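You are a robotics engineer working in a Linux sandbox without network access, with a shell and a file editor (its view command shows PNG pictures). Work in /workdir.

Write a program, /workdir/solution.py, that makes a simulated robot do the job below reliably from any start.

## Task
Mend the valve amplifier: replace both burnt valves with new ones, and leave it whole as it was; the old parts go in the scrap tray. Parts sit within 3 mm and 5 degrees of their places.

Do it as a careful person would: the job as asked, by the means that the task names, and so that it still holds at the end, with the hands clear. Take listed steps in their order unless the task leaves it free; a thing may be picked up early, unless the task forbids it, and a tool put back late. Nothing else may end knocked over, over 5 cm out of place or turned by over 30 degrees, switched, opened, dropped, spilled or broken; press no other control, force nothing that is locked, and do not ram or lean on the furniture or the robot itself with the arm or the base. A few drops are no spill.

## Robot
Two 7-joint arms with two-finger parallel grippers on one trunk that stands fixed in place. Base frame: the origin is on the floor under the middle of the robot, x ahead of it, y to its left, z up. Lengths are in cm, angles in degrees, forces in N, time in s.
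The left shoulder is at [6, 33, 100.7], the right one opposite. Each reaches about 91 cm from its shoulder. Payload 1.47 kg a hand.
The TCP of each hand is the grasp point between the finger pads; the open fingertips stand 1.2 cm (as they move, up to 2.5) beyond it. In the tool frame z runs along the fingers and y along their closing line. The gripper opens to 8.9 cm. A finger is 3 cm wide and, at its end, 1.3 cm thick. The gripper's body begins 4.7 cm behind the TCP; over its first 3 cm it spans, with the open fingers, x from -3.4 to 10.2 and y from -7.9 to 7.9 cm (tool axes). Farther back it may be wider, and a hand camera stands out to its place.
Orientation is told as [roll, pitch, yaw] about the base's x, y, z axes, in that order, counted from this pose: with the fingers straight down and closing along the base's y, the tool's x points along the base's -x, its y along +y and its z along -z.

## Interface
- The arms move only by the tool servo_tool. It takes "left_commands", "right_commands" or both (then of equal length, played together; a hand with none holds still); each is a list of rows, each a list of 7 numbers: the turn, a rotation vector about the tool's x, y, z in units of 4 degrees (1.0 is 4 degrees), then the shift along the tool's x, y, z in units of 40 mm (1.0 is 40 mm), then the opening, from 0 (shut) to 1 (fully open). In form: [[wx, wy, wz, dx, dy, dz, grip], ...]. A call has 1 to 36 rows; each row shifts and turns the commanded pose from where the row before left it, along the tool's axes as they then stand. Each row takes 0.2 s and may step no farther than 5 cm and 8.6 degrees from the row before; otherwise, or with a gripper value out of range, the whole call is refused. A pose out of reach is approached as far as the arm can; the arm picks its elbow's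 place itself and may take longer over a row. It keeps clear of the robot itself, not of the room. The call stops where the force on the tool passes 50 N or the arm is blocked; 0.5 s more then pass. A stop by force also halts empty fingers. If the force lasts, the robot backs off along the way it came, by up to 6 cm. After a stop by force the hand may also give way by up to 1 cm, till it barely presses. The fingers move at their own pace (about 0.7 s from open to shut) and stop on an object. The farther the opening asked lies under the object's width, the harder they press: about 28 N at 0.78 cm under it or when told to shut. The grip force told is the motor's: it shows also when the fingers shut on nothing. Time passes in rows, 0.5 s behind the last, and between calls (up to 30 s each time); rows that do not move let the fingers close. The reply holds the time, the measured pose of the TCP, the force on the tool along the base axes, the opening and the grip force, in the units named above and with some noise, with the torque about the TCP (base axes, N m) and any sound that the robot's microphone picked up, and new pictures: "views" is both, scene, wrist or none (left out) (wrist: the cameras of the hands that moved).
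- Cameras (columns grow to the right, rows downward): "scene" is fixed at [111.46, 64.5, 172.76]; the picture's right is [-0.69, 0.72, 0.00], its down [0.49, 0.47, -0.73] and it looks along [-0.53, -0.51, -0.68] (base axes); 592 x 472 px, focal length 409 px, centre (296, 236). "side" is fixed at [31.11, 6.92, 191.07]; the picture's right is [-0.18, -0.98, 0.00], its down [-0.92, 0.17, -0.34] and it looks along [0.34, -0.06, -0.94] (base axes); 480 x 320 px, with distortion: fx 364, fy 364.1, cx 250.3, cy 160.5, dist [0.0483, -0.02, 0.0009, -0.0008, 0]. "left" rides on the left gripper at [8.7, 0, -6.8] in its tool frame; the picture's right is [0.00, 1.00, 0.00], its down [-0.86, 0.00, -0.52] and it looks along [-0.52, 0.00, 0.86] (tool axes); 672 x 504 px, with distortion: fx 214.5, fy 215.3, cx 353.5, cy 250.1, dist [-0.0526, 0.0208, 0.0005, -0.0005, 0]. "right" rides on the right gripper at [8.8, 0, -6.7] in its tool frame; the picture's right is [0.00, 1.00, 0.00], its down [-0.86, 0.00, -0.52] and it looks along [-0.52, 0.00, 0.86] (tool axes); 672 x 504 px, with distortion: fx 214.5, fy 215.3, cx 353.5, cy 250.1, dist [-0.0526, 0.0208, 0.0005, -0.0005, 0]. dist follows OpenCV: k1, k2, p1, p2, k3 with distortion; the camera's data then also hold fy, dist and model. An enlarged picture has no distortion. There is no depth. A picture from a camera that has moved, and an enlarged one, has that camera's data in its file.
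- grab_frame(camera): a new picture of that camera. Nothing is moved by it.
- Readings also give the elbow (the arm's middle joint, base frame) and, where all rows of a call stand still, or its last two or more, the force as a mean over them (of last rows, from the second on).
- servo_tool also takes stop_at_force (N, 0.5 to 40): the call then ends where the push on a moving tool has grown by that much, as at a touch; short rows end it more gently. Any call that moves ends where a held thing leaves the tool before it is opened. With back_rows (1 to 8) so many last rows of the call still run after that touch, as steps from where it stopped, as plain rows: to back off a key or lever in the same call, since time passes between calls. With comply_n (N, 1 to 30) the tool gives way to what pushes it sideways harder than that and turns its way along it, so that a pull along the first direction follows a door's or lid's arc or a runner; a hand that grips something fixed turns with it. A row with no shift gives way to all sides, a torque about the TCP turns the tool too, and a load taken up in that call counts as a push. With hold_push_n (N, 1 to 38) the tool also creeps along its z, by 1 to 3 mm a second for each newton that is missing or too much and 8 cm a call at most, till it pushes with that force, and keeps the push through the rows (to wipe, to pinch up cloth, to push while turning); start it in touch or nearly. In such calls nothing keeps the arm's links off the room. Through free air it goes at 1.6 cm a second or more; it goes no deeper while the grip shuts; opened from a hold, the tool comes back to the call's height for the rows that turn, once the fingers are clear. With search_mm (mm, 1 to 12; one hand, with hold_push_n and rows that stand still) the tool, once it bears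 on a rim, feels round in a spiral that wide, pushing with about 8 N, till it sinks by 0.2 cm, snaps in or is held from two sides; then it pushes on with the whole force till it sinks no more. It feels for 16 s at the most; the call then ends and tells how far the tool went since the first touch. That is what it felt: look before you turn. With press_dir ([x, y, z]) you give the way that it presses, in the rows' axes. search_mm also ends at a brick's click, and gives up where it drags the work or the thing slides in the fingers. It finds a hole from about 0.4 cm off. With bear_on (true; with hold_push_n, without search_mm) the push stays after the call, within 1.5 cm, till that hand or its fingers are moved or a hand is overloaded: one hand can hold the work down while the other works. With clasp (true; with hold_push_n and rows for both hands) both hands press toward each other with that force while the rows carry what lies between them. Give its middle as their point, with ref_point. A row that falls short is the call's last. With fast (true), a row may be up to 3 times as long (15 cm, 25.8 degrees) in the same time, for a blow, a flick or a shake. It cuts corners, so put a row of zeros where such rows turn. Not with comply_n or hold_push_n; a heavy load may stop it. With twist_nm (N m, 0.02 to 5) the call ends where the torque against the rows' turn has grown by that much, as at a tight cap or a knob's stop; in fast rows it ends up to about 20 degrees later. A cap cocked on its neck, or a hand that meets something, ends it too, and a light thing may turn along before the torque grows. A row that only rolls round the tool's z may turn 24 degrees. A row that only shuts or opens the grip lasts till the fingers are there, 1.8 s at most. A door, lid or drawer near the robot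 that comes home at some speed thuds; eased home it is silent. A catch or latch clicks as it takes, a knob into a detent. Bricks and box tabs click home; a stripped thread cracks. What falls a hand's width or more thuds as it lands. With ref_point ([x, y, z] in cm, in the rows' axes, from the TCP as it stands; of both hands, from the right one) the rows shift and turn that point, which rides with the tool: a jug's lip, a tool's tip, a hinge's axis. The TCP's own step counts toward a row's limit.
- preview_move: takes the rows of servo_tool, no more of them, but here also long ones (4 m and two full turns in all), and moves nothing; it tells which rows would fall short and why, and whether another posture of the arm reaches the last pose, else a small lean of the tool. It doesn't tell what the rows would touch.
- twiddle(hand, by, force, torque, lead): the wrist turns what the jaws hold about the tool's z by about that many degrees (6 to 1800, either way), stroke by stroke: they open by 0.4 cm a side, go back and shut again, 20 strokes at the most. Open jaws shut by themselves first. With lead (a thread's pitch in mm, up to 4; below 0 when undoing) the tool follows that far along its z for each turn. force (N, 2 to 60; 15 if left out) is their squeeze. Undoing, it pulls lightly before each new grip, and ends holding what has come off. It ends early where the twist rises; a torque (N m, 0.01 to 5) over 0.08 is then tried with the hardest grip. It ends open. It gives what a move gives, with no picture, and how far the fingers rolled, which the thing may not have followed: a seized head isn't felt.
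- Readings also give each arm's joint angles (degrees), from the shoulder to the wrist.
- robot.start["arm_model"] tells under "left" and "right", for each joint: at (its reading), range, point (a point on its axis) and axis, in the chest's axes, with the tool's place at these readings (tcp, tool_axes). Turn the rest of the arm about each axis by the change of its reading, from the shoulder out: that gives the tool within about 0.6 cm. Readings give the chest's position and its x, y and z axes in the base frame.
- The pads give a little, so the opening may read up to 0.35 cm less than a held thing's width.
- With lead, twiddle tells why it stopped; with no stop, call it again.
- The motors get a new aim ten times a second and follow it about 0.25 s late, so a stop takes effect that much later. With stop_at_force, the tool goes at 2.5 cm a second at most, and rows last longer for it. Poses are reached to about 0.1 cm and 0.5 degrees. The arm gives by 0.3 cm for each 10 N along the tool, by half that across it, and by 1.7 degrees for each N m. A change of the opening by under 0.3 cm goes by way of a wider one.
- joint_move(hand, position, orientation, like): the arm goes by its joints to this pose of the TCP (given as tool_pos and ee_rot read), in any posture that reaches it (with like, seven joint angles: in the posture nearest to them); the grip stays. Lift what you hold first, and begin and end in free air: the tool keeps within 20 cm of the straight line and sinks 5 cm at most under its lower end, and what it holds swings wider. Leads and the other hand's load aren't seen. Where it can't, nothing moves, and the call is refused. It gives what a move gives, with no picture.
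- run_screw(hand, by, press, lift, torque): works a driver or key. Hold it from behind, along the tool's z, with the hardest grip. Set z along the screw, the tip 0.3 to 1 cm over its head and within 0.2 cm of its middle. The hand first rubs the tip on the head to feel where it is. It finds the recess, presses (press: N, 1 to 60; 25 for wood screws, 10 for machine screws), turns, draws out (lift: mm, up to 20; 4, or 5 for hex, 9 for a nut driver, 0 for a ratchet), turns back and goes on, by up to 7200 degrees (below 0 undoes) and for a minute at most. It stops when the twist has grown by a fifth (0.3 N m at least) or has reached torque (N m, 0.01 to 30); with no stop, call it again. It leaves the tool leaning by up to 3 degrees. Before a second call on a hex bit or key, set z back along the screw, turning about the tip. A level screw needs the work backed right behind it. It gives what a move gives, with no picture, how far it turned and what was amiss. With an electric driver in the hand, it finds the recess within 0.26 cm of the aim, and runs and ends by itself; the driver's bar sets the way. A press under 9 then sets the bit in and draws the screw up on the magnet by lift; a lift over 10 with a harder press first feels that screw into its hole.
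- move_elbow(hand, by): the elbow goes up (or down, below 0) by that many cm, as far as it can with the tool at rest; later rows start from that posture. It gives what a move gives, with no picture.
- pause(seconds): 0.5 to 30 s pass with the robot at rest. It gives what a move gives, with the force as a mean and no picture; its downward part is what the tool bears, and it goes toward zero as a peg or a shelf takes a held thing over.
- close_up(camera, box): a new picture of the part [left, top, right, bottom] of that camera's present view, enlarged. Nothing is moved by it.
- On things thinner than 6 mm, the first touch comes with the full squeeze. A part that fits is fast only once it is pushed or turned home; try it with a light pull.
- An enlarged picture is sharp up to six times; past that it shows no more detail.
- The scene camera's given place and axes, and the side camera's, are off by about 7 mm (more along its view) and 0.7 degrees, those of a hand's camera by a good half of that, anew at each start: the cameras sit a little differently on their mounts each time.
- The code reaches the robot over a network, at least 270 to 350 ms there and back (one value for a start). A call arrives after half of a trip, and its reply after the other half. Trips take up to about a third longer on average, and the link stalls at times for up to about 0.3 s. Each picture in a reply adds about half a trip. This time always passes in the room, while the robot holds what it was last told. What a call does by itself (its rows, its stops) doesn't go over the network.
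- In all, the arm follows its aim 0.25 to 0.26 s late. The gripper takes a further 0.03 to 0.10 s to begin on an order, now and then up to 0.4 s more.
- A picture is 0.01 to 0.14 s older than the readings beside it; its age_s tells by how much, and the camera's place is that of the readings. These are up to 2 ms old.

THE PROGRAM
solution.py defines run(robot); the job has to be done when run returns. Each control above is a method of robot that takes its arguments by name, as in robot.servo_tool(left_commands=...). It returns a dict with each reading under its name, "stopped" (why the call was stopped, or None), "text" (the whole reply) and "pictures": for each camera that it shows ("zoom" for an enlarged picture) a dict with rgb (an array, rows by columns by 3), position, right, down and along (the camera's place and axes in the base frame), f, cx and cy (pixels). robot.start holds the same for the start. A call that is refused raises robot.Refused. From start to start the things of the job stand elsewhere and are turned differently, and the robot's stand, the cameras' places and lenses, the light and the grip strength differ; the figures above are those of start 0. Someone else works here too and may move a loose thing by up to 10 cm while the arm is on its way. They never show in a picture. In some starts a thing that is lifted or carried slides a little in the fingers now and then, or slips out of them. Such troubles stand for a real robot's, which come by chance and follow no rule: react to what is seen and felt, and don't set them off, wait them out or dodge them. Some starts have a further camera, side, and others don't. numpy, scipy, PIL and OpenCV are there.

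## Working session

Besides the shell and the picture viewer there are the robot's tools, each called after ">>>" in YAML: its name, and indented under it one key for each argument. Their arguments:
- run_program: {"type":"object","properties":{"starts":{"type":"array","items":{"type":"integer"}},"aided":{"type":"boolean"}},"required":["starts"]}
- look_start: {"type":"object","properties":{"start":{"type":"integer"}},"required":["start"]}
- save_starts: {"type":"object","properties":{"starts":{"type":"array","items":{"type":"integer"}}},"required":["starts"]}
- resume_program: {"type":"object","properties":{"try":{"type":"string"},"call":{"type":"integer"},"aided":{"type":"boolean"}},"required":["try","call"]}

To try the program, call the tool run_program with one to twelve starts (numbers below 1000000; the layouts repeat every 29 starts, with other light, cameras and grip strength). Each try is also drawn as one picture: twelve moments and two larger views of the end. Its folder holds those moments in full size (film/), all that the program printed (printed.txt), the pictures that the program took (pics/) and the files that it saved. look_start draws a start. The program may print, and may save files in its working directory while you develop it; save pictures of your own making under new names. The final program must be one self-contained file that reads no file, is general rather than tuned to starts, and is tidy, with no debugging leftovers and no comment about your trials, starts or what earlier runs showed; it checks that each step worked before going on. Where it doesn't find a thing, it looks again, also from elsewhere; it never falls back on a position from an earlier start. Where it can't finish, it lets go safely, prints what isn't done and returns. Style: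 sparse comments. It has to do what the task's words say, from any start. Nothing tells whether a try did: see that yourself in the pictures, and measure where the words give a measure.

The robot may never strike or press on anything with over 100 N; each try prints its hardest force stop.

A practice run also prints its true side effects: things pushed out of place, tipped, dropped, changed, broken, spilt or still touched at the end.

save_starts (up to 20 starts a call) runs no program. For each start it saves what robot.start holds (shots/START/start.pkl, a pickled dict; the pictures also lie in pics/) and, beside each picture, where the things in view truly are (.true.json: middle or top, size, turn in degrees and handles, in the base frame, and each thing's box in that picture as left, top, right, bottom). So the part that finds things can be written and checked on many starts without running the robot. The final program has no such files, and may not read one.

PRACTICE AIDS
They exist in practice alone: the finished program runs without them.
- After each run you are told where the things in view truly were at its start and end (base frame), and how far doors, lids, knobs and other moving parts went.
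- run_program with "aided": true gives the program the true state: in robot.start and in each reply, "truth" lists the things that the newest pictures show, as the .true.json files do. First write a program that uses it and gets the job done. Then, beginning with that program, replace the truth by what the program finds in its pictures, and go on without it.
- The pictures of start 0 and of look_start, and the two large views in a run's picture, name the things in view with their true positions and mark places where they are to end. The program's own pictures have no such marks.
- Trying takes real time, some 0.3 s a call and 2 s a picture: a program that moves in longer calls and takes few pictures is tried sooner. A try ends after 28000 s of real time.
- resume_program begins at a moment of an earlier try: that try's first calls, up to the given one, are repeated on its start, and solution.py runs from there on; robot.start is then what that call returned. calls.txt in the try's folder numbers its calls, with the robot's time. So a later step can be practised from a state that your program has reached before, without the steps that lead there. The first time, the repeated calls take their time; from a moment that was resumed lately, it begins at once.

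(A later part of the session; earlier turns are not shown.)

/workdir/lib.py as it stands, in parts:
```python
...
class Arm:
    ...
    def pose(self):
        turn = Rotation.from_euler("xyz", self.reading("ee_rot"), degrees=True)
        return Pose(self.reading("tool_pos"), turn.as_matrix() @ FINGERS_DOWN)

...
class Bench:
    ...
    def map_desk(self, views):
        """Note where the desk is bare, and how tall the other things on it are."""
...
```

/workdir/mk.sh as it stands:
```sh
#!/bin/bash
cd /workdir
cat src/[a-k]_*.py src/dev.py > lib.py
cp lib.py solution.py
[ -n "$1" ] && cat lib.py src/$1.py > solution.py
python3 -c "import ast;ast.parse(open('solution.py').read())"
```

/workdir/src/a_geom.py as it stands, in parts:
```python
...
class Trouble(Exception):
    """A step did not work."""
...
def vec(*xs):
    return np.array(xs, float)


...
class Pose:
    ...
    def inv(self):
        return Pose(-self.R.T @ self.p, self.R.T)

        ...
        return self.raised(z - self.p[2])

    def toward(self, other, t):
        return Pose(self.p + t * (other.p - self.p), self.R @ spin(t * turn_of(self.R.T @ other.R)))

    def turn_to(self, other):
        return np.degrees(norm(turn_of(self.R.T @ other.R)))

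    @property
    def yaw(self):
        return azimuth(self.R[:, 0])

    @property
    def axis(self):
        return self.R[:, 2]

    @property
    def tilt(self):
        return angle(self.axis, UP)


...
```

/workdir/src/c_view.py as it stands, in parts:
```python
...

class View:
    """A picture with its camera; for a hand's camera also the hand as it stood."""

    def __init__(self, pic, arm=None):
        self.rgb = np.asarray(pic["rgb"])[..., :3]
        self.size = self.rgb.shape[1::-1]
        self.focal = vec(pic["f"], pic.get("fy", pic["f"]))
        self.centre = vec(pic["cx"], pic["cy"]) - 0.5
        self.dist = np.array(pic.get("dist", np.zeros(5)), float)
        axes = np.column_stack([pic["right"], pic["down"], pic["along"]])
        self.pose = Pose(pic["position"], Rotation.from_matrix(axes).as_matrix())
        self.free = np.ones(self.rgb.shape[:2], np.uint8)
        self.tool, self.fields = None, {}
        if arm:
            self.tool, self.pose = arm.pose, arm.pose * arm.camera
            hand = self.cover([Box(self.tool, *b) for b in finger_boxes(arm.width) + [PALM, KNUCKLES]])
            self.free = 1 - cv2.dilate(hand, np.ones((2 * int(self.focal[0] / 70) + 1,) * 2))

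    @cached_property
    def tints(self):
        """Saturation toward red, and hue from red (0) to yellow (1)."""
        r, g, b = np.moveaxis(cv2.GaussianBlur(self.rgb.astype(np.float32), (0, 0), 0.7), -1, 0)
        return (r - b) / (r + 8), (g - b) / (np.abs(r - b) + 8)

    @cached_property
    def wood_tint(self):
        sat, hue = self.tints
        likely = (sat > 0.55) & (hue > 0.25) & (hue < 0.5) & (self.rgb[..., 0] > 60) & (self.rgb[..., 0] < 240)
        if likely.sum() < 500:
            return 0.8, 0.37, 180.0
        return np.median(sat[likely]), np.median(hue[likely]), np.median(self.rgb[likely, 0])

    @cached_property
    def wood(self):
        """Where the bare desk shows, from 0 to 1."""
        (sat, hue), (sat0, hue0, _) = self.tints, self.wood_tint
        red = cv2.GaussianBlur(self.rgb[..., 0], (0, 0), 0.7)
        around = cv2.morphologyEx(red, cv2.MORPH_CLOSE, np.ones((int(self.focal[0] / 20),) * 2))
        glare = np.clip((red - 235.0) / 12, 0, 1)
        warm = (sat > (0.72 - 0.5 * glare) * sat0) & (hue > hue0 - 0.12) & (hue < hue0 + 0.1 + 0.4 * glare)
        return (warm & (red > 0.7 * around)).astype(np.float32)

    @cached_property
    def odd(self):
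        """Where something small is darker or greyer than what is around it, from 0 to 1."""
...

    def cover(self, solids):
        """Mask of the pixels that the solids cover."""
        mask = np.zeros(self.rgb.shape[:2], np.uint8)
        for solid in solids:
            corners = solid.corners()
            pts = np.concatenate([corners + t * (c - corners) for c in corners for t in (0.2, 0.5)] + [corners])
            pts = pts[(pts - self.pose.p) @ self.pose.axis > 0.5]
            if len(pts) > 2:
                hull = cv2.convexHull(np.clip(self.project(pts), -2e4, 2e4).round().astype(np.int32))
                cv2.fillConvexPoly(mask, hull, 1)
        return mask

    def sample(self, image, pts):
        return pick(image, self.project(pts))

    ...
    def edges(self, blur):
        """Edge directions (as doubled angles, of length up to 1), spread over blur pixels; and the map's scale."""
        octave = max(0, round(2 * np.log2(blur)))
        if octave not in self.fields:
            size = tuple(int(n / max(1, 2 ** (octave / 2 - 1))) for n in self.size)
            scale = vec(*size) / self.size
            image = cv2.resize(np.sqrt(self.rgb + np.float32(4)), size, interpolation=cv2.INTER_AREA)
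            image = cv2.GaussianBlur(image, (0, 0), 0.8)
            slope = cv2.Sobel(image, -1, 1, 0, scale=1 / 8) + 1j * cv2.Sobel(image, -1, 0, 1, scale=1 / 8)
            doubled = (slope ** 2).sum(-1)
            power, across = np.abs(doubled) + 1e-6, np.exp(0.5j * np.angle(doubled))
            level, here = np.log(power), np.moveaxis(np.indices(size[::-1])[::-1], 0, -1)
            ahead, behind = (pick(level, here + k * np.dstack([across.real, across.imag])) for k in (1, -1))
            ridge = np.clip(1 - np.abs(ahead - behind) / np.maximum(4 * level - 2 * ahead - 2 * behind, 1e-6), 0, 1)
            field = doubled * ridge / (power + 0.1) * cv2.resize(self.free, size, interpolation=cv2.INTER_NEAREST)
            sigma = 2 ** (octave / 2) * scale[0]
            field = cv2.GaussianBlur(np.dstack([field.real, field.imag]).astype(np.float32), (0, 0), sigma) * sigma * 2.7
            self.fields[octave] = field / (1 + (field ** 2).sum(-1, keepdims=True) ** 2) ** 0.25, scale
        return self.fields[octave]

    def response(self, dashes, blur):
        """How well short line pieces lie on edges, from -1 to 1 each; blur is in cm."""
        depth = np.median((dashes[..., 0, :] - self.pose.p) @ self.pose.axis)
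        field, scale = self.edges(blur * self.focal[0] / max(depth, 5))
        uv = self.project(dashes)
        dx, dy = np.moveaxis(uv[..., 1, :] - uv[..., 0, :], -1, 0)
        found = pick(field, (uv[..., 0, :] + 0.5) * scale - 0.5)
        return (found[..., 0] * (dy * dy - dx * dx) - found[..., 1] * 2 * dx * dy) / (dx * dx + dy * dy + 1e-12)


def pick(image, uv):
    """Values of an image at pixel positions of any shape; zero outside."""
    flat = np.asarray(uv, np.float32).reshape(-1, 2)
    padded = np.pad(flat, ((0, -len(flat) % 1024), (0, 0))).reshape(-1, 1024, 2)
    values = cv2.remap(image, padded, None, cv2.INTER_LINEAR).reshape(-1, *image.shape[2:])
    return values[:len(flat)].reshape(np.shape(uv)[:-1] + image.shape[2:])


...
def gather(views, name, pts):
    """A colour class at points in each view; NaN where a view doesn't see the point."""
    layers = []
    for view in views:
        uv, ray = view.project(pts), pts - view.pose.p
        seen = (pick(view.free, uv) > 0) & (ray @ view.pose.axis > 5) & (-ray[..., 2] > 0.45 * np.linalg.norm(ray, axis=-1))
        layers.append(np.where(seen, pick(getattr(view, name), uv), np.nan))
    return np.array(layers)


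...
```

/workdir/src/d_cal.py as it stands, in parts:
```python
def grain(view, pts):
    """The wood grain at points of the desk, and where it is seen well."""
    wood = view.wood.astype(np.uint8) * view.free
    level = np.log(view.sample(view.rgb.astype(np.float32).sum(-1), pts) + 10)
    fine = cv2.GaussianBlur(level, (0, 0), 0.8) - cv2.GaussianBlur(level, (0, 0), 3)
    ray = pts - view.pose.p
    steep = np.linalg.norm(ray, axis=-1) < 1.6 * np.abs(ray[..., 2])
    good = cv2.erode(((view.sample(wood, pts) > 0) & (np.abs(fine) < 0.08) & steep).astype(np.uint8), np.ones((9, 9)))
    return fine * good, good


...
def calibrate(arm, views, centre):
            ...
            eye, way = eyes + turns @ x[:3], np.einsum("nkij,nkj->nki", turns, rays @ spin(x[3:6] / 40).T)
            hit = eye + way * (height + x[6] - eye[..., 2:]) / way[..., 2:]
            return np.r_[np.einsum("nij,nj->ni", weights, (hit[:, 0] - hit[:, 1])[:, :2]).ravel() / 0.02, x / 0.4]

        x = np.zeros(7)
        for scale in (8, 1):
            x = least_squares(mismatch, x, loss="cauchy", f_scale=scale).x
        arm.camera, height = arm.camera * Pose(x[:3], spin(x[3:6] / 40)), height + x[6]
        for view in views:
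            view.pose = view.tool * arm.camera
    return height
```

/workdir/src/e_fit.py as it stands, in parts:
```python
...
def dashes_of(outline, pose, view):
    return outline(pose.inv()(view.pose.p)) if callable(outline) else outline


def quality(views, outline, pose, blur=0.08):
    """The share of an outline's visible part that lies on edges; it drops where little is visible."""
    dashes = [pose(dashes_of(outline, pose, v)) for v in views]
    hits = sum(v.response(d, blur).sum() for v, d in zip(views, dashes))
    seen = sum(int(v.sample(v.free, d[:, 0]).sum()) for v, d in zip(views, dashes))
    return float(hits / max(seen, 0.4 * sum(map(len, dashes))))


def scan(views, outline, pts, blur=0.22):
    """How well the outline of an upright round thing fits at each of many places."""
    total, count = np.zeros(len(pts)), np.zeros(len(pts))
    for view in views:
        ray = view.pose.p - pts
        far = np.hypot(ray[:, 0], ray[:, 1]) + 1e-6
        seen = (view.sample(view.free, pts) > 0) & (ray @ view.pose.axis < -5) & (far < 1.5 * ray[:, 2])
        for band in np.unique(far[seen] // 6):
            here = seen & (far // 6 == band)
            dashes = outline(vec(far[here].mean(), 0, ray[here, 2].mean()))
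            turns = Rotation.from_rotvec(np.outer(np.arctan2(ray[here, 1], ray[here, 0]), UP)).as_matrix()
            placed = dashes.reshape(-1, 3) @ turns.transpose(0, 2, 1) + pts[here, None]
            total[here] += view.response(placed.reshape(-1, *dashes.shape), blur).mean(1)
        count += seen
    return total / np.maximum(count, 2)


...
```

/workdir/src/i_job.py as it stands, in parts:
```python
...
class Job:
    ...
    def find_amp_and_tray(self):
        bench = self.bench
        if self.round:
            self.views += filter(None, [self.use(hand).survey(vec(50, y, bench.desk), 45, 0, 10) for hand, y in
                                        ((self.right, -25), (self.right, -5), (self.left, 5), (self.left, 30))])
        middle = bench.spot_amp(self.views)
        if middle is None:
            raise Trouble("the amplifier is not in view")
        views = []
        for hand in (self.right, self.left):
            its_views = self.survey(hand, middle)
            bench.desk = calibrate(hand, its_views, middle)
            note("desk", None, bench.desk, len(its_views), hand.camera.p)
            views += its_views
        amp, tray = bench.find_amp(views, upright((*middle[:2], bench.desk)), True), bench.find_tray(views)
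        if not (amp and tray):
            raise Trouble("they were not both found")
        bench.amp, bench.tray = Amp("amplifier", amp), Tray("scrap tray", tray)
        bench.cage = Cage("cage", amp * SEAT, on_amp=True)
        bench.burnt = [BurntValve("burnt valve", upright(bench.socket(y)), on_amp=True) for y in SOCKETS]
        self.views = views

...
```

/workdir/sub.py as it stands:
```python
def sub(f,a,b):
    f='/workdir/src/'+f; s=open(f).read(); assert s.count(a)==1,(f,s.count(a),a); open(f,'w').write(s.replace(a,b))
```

```bash
cd /workdir && cp /tmp/replay.log /tmp/replay_old.log && python3 - <<'EOF'
from sub import sub
sub('c_view.py','''        self.focal = vec(pic["f"], pic.get("fy", pic["f"]))
        self.centre = vec(pic["cx"], pic["cy"]) - 0.5
        self.dist = np.array(pic.get("dist", np.zeros(5)), float)
''','''        self.focal = np.float32([pic["f"], pic.get("fy", pic["f"])])
        self.centre = np.float32([pic["cx"] - 0.5, pic["cy"] - 0.5])
        self.dist = np.float32(pic.get("dist", np.zeros(5)))
''')
sub('c_view.py','''    @cached_property
    def tints(self):''','''    @property
    def tints(self):''')
sub('c_view.py','''    @cached_property
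    def wood_tint(self):
        sat, hue = self.tints
        likely = (sat > 0.55) & (hue > 0.25) & (hue < 0.5) & (self.rgb[..., 0] > 60) & (self.rgb[..., 0] < 240)
        if likely.sum() < 500:
            return 0.8, 0.37, 180.0
        return np.median(sat[likely]), np.median(hue[likely]), np.median(self.rgb[likely, 0])

    @cached_property
    def wood(self):
        """Where the bare desk shows, from 0 to 1."""
        (sat, hue), (sat0, hue0, _) = self.tints, self.wood_tint
        red = cv2.GaussianBlur(self.rgb[..., 0], (0, 0), 0.7)
''','''    @cached_property
    def wood(self):
        """Where the bare desk shows."""
        (sat, hue), red = self.tints, cv2.GaussianBlur(self.rgb[..., 0], (0, 0), 0.7)
        likely = (sat > 0.55) & (hue > 0.25) & (hue < 0.5) & (red > 60) & (red < 240)
        sat0, hue0 = (np.median(sat[likely]), np.median(hue[likely])) if likely.sum() > 500 else (0.8, 0.37)
''')
sub('c_view.py','''        return (warm & (red > 0.7 * around)).astype(np.float32)

    @cached_property
    def odd(self):''','''        return warm & (red > 0.7 * around)

    @property
    def odd(self):''')
sub('c_view.py','''    @cached_property
    def red(self):
        sat, hue = self.tints
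        return ((sat > 0.45) & (hue < 0.19)).astype(np.float32)

    def project(self, pts):
        c = (np.asarray(pts, float) - self.pose.p) @ self.pose.R
''','''    @property
    def red(self):
        sat, hue = self.tints
        return (sat > 0.45) & (hue < 0.19)

    def project(self, pts):
        c = (np.float32(pts) - np.float32(self.pose.p)) @ np.float32(self.pose.R)
''')
sub('c_view.py','''np.where(seen, pick(getattr(view, name), uv), np.nan)''','''np.where(seen, pick(np.float32(getattr(view, name)), uv), np.nan)''')
sub('c_view.py','''            scale = vec(*size) / self.size
''','''            scale = np.float32(size) / np.float32(self.size)
''')
sub('c_view.py','''            slope = cv2.Sobel(image, -1, 1, 0, scale=1 / 8) + 1j * cv2.Sobel(image, -1, 0, 1, scale=1 / 8)
            doubled = (slope ** 2).sum(-1)
''','''            doubled = sum((cv2.Sobel(layer, -1, 1, 0, scale=1 / 8) + 1j * cv2.Sobel(layer, -1, 0, 1, scale=1 / 8)) ** 2
                          for layer in cv2.split(image))
''')
sub('c_view.py','''np.moveaxis(np.indices(size[::-1])[::-1], 0, -1)''','''np.dstack(np.indices(size[::-1], np.float32)[::-1])''')
sub('c_view.py','''            sigma = 2 ** (octave / 2) * scale[0]
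''','''            sigma = 2 ** (octave / 2) * float(scale[0])
''')
sub('c_view.py','''            self.fields[octave] = field / (1 + (field ** 2).sum(-1, keepdims=True) ** 2) ** 0.25, scale
''','''            field /= (1 + (field ** 2).sum(-1, keepdims=True) ** 2) ** 0.25
            self.fields[octave] = np.int16(field * FULL_EDGE), scale
''')
sub('c_view.py','''of length up to 1), spread''','''up to FULL_EDGE long), spread''')
sub('c_view.py','''        found = pick(field, (uv[..., 0, :] + 0.5) * scale - 0.5)
''','''        found = np.float32(pick(field, (uv[..., 0, :] + 0.5) * scale - 0.5)) / FULL_EDGE
''')
sub('c_view.py','''        depth = np.median((dashes[..., 0, :] - self.pose.p) @ self.pose.axis)
''','''        depth = np.median((dashes.reshape(-1, 3)[::14] - self.pose.p) @ self.pose.axis)
''')
sub('c_view.py','''class View:
''','''FULL_EDGE = 30000


class View:
''')
sub('e_fit.py','''def quality(''','''def responses(view, dashes, turns, places, blur):
    """How well an outline lies on a view's edges at each of many poses."""
    flat, turns, places = np.float32(dashes).reshape(-1, 3), np.float32(turns).transpose(0, 2, 1), np.float32(places)
    batches = (flat @ turns[k:k + 170] + places[k:k + 170, None] for k in range(0, len(places), 170))
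    return np.concatenate([view.response(b.reshape(-1, *dashes.shape), blur).mean(1) for b in batches])


def quality(''')
sub('e_fit.py','''            placed = dashes.reshape(-1, 3) @ turns.transpose(0, 2, 1) + pts[here, None]
            total[here] += view.response(placed.reshape(-1, *dashes.shape), blur).mean(1)
''','''            total[here] += responses(view, dashes, turns, pts[here], blur)
''')
sub('e_fit.py','''        for view in views:
            dashes = dashes_of(outline, best, view)
            for k in range(0, len(x), 1000):
                placed = dashes.reshape(-1, 3) @ turns[k:k + 1000].transpose(0, 2, 1) + places[k:k + 1000, None]
                score[k:k + 1000] += view.response(placed.reshape(-1, *dashes.shape), blur).mean(1) / len(views)
''','''        score += np.mean([responses(view, dashes_of(outline, best, view), turns, places, blur) for view in views], 0)
''')
sub('i_job.py','''            raise Trouble("they were not both found")
        bench.map_desk(views)
''','''            raise Trouble("they were not both found")
        bench.map_desk(views)
        self.views = []
''')
sub('d_cal.py','''view.wood.astype(np.uint8) * view.free''','''view.wood * view.free''')
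EOF
./mk.sh; python3 mem.py runs/023_start302; python3 -c "import numpy; print(numpy.__version__)"; diff <(grep '^#' /tmp/replay_old.log | cut -c1-100) <(grep '^#' /tmp/replay.log | cut -c1-100) | grep -e find -e desk | head
```

```text
import 93
  spot_amp now 119 peak 126 0.2s
  calibrate now 124 peak 172 1.3s
  calibrate now 148 peak 190 3.1s
  find_amp now 188 peak 190 8.4s
  find_tray now 197 peak 196 1.3s
  map_desk now 197 peak 197 0.8s
  map_desk now 219 peak 229 0.9s
  find_new_valves now 187 peak 229 21.3s
  free_spots now 188 peak 229 0.3s
  take_cage_off now 188 peak 229 6.7s
  scrap now 188 peak 229 3.3s
  scrap now 188 peak 229 2.9s
  scrap now 188 peak 229 0.0s
  scrap now 188 peak 229 0.0s
  fit_valve now 188 peak 229 5.3s
  fit_valve now 188 peak 229 6.0s
  put_cage_back now 188 peak 229 7.8s
The amplifier is mended.
end 185 229 70.048954916
2.3.5
< # find tray [ 48.1  -31.63  74.93] yaw 0.5 tilt 0.0 az 0 0.61
> # find tray [ 48.11 -31.63  74.93] yaw 0.6 tilt 0.0 az 0 0.61
```

```bash
cd /workdir && python3 - <<'EOF'
from sub import sub
a=open('src/c_view.py').read()
i=a.index('    def response('); j=a.index('def pick(')
a=a[:i]+'''    def response(self, dashes, turns, places, blur):
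        """How well an outline lies on edges at each of many poses, from -1 to 1; blur is in cm."""
        depth = np.median((dashes[:, 0] @ turns[0].T + places.mean(0) - self.pose.p) @ self.pose.axis)
        field, scale = self.edges(blur * self.focal[0] / max(depth, 5))
        ends = np.float32(dashes.transpose(2, 1, 0).reshape(3, -1))
        turns, places = np.float32(self.pose.R.T @ turns), np.float32(self.pose.inv()(places))[..., None]
        scores = []
        for k in range(0, len(places), 100):
            u, v = self.pixels(*np.moveaxis(turns[k:k + 100] @ ends + places[k:k + 100], 1, 0))
            (u, u_end), (v, v_end) = np.hsplit(u, 2), np.hsplit(v, 2)
            found = cv2.remap(field, (u + 0.5) * scale[0] - 0.5, (v + 0.5) * scale[1] - 0.5, cv2.INTER_LINEAR)
            du, dv = u_end - u, v_end - v
            fits = (found[..., 0] * (dv * dv - du * du) - found[..., 1] * (2 * du * dv)) / (du * du + dv * dv + 1e-12)
            scores.append(fits.mean(1) / FULL_EDGE)
        return np.concatenate(scores)


'''+a[j:]
i=a.index('    def project('); j=a.index('    def cover(')
a=a[:i]+'''    def pixels(self, x, y, z):
        """Columns and rows of points in the camera's axes."""
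        depth = np.maximum(z, 0.3)
        x, y = x / depth, y / depth
        if self.dist.any():
            k1, k2, p1, p2, k3 = self.dist
            r2 = np.minimum(x * x + y * y, 5)
            g = 1 + r2 * (k1 + r2 * (k2 + r2 * k3)) + 2 * p1 * y + 2 * p2 * x
            x, y = x * g + p2 * r2, y * g + p1 * r2
        return x * self.focal[0] + self.centre[0], y * self.focal[1] + self.centre[1]

    def project(self, pts):
        return np.stack(self.pixels(*np.moveaxis(np.float32(self.pose.inv()(pts)), -1, 0)), -1)

'''+a[j:]
open('src/c_view.py','w').write(a)
a=open('src/e_fit.py').read()
i=a.index('def responses('); j=a.index('def scan(')
a=a[:i]+'''def quality(views, outline, pose, blur=0.08):
    """The share of an outline's visible part that lies on edges; it drops where little is visible."""
    dashes = [dashes_of(outline, pose, v) for v in views]
    hits = sum(v.response(d, pose.R[None], pose.p[None], blur)[0] * len(d) for v, d in zip(views, dashes))
    seen = sum(int(v.sample(v.free, pose(d[:, 0])).sum()) for v, d in zip(views, dashes))
    return float(hits / max(seen, 0.4 * sum(map(len, dashes))))


'''+a[j:]
a=a.replace('responses(view, dashes, turns','view.response(dashes, turns').replace('responses(view, dashes_of(outline, best, view), turns','view.response(dashes_of(outline, best, view), turns')
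open('src/e_fit.py','w').write(a)
EOF
./mk.sh; python3 -m cProfile -s tottime mem.py runs/023_start302 > /tmp/prof.txt; grep -A1 mended /tmp/prof.txt; grep -A16 tottime /tmp/prof.txt | cut -c1-130; diff <(grep '^#' /tmp/replay_old.log | cut -c1-100) <(grep '^#' /tmp/replay.log | cut -c1-100) | grep -e find -e desk -e 'hand' | head -8
```

```text
The amplifier is mended.
end 176 235 48.393023778
   ncalls  tottime  percall  cumtime  percall filename:lineno(function)
     2157    5.384    0.002   12.969    0.006 lib.py:476(edges)
   133907    4.997    0.000    4.997    0.000 {method 'reduce' of 'numpy.ufunc' objects}
     2157    3.930    0.002   24.678    0.011 lib.py:497(response)
     9959    3.886    0.000    3.886    0.000 {remap}
    10402    3.106    0.000    3.276    0.000 lib.py:435(pixels)
       79    1.525    0.019   29.023    0.367 lib.py:666(fit)
      673    1.463    0.002    1.463    0.002 {GaussianBlur}
    45980    1.163    0.000    1.257    0.000 lib.py:76(__call__)
    74240    0.950    0.000    1.135    0.000 lib.py:48(heading)
     5647    0.947    0.000    2.419    0.000 lib.py:129(distance)
     1767    0.893    0.001    0.893    0.001 {matchTemplate}
      343    0.875    0.003    0.875    0.003 {method 'decode' of 'ImagingDecoder' objects}
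     5340    0.815    0.000    1.932    0.000 lib.py:154(corners)
    53814    0.676    0.000    2.018    0.000 _linalg.py:2623(norm)
     1152    0.607    0.001    1.137    0.001 lib.py:484(<genexpr>)
      576    0.604    0.001    0.604    0.001 {resize}
< # find tray [ 48.1  -31.63  74.93] yaw 0.5 tilt 0.0 az 0 0.61
> # find tray [ 48.11 -31.63  74.93] yaw 0.5 tilt 0.0 az 0 0.61
< # in hand cage [46.58 -6.91 82.65] yaw 0.1 tilt 0.1 az -0 [0.73 0.76 0.77] [ 0. -0. -0.] ERR [-0.01 
< # in hand cage [46.57 -6.92 90.88] yaw -0.0 tilt 0.1 az -0 [0.71 0.74 0.73] [ 0. -0. -0.] ERR [-0.02
> # in hand cage [46.58 -6.91 82.65] yaw 0.1 tilt 0.1 az -0 [0.73 0.75 0.76] [ 0.  0. -0.] ERR [-0.01 
> # in hand cage [46.57 -6.92 90.88] yaw -0.0 tilt 0.1 az -0 [0.71 0.74 0.73] [-0. -0. -0.] ERR [-0.02
< # in hand burnt valve [ 45.17 -34.42  84.53] yaw -179.9 tilt 0.3 az 90 [0.74 0.77] [-0.  0.  0.] ERR
> # in hand burnt valve [ 45.18 -34.42  84.53] yaw -179.9 tilt 0.3 az 90 [0.73 0.78] [-0. -0.  0.] ERR
```

```bash
cd /workdir && grep -v ' pic ' runs/023_start300/log.txt | grep -B6 -A1 'left the tool' | sed 's/  */ /g' | cut -c1-170; grep 'find cage' runs/023_start300/log.txt
```

```text
 50 t95 L servo3 [51.68 -2.09 94.95] az 270 tl 15 w 1.38 F[ 0 1 -3] J3 1 J7 -65 sw 4.0 
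# in hand cage [51.68 -2.06 82.64] yaw 0.0 tilt 0.1 az -90 [0.78 0.71] [0. 0. 0.] ERR [-0.02 0.03 0.06] true yaw -90.0 tilt 0
 52 t99 L servo1 [51.59 -2.07 94.83] az 270 tl 15 w 1.38 F[ 0 -1 -4] J3 1 J7 -65 sw 4.0 
 53 t102 L servo6 [ 51.64 -1.98 103.37] az 270 tl 15 w 1.38 F[ 0 -1 -3] J3 1 J7 -62 sw 4.2 
# in hand cage [51.66 -1.97 91.06] yaw -0.0 tilt 0.1 az 180 [0.82 0.79] [-0. -0. -0.] ERR [0.05 0.03 0.08] true yaw -90.0 tilt 0
# TRUTH valve cage [56.6, 33.0, 80.7] yaw -90.0 tilt 0
 55 t112 L servo30 [57.6 40.17 92.21] az -90 tl 14 w 0.00 F[-1 0 -1] J3 -20 J7 -114 sw 17.8 stopped in row 28 (left hand): the held thing left the tool; the commanded pos
# !! taking the cage off: the cage slipped out of the fingers 
# find cage [56.54 32.96 75.  ] yaw 0.0 tilt 0.3 az -14 0.61
```

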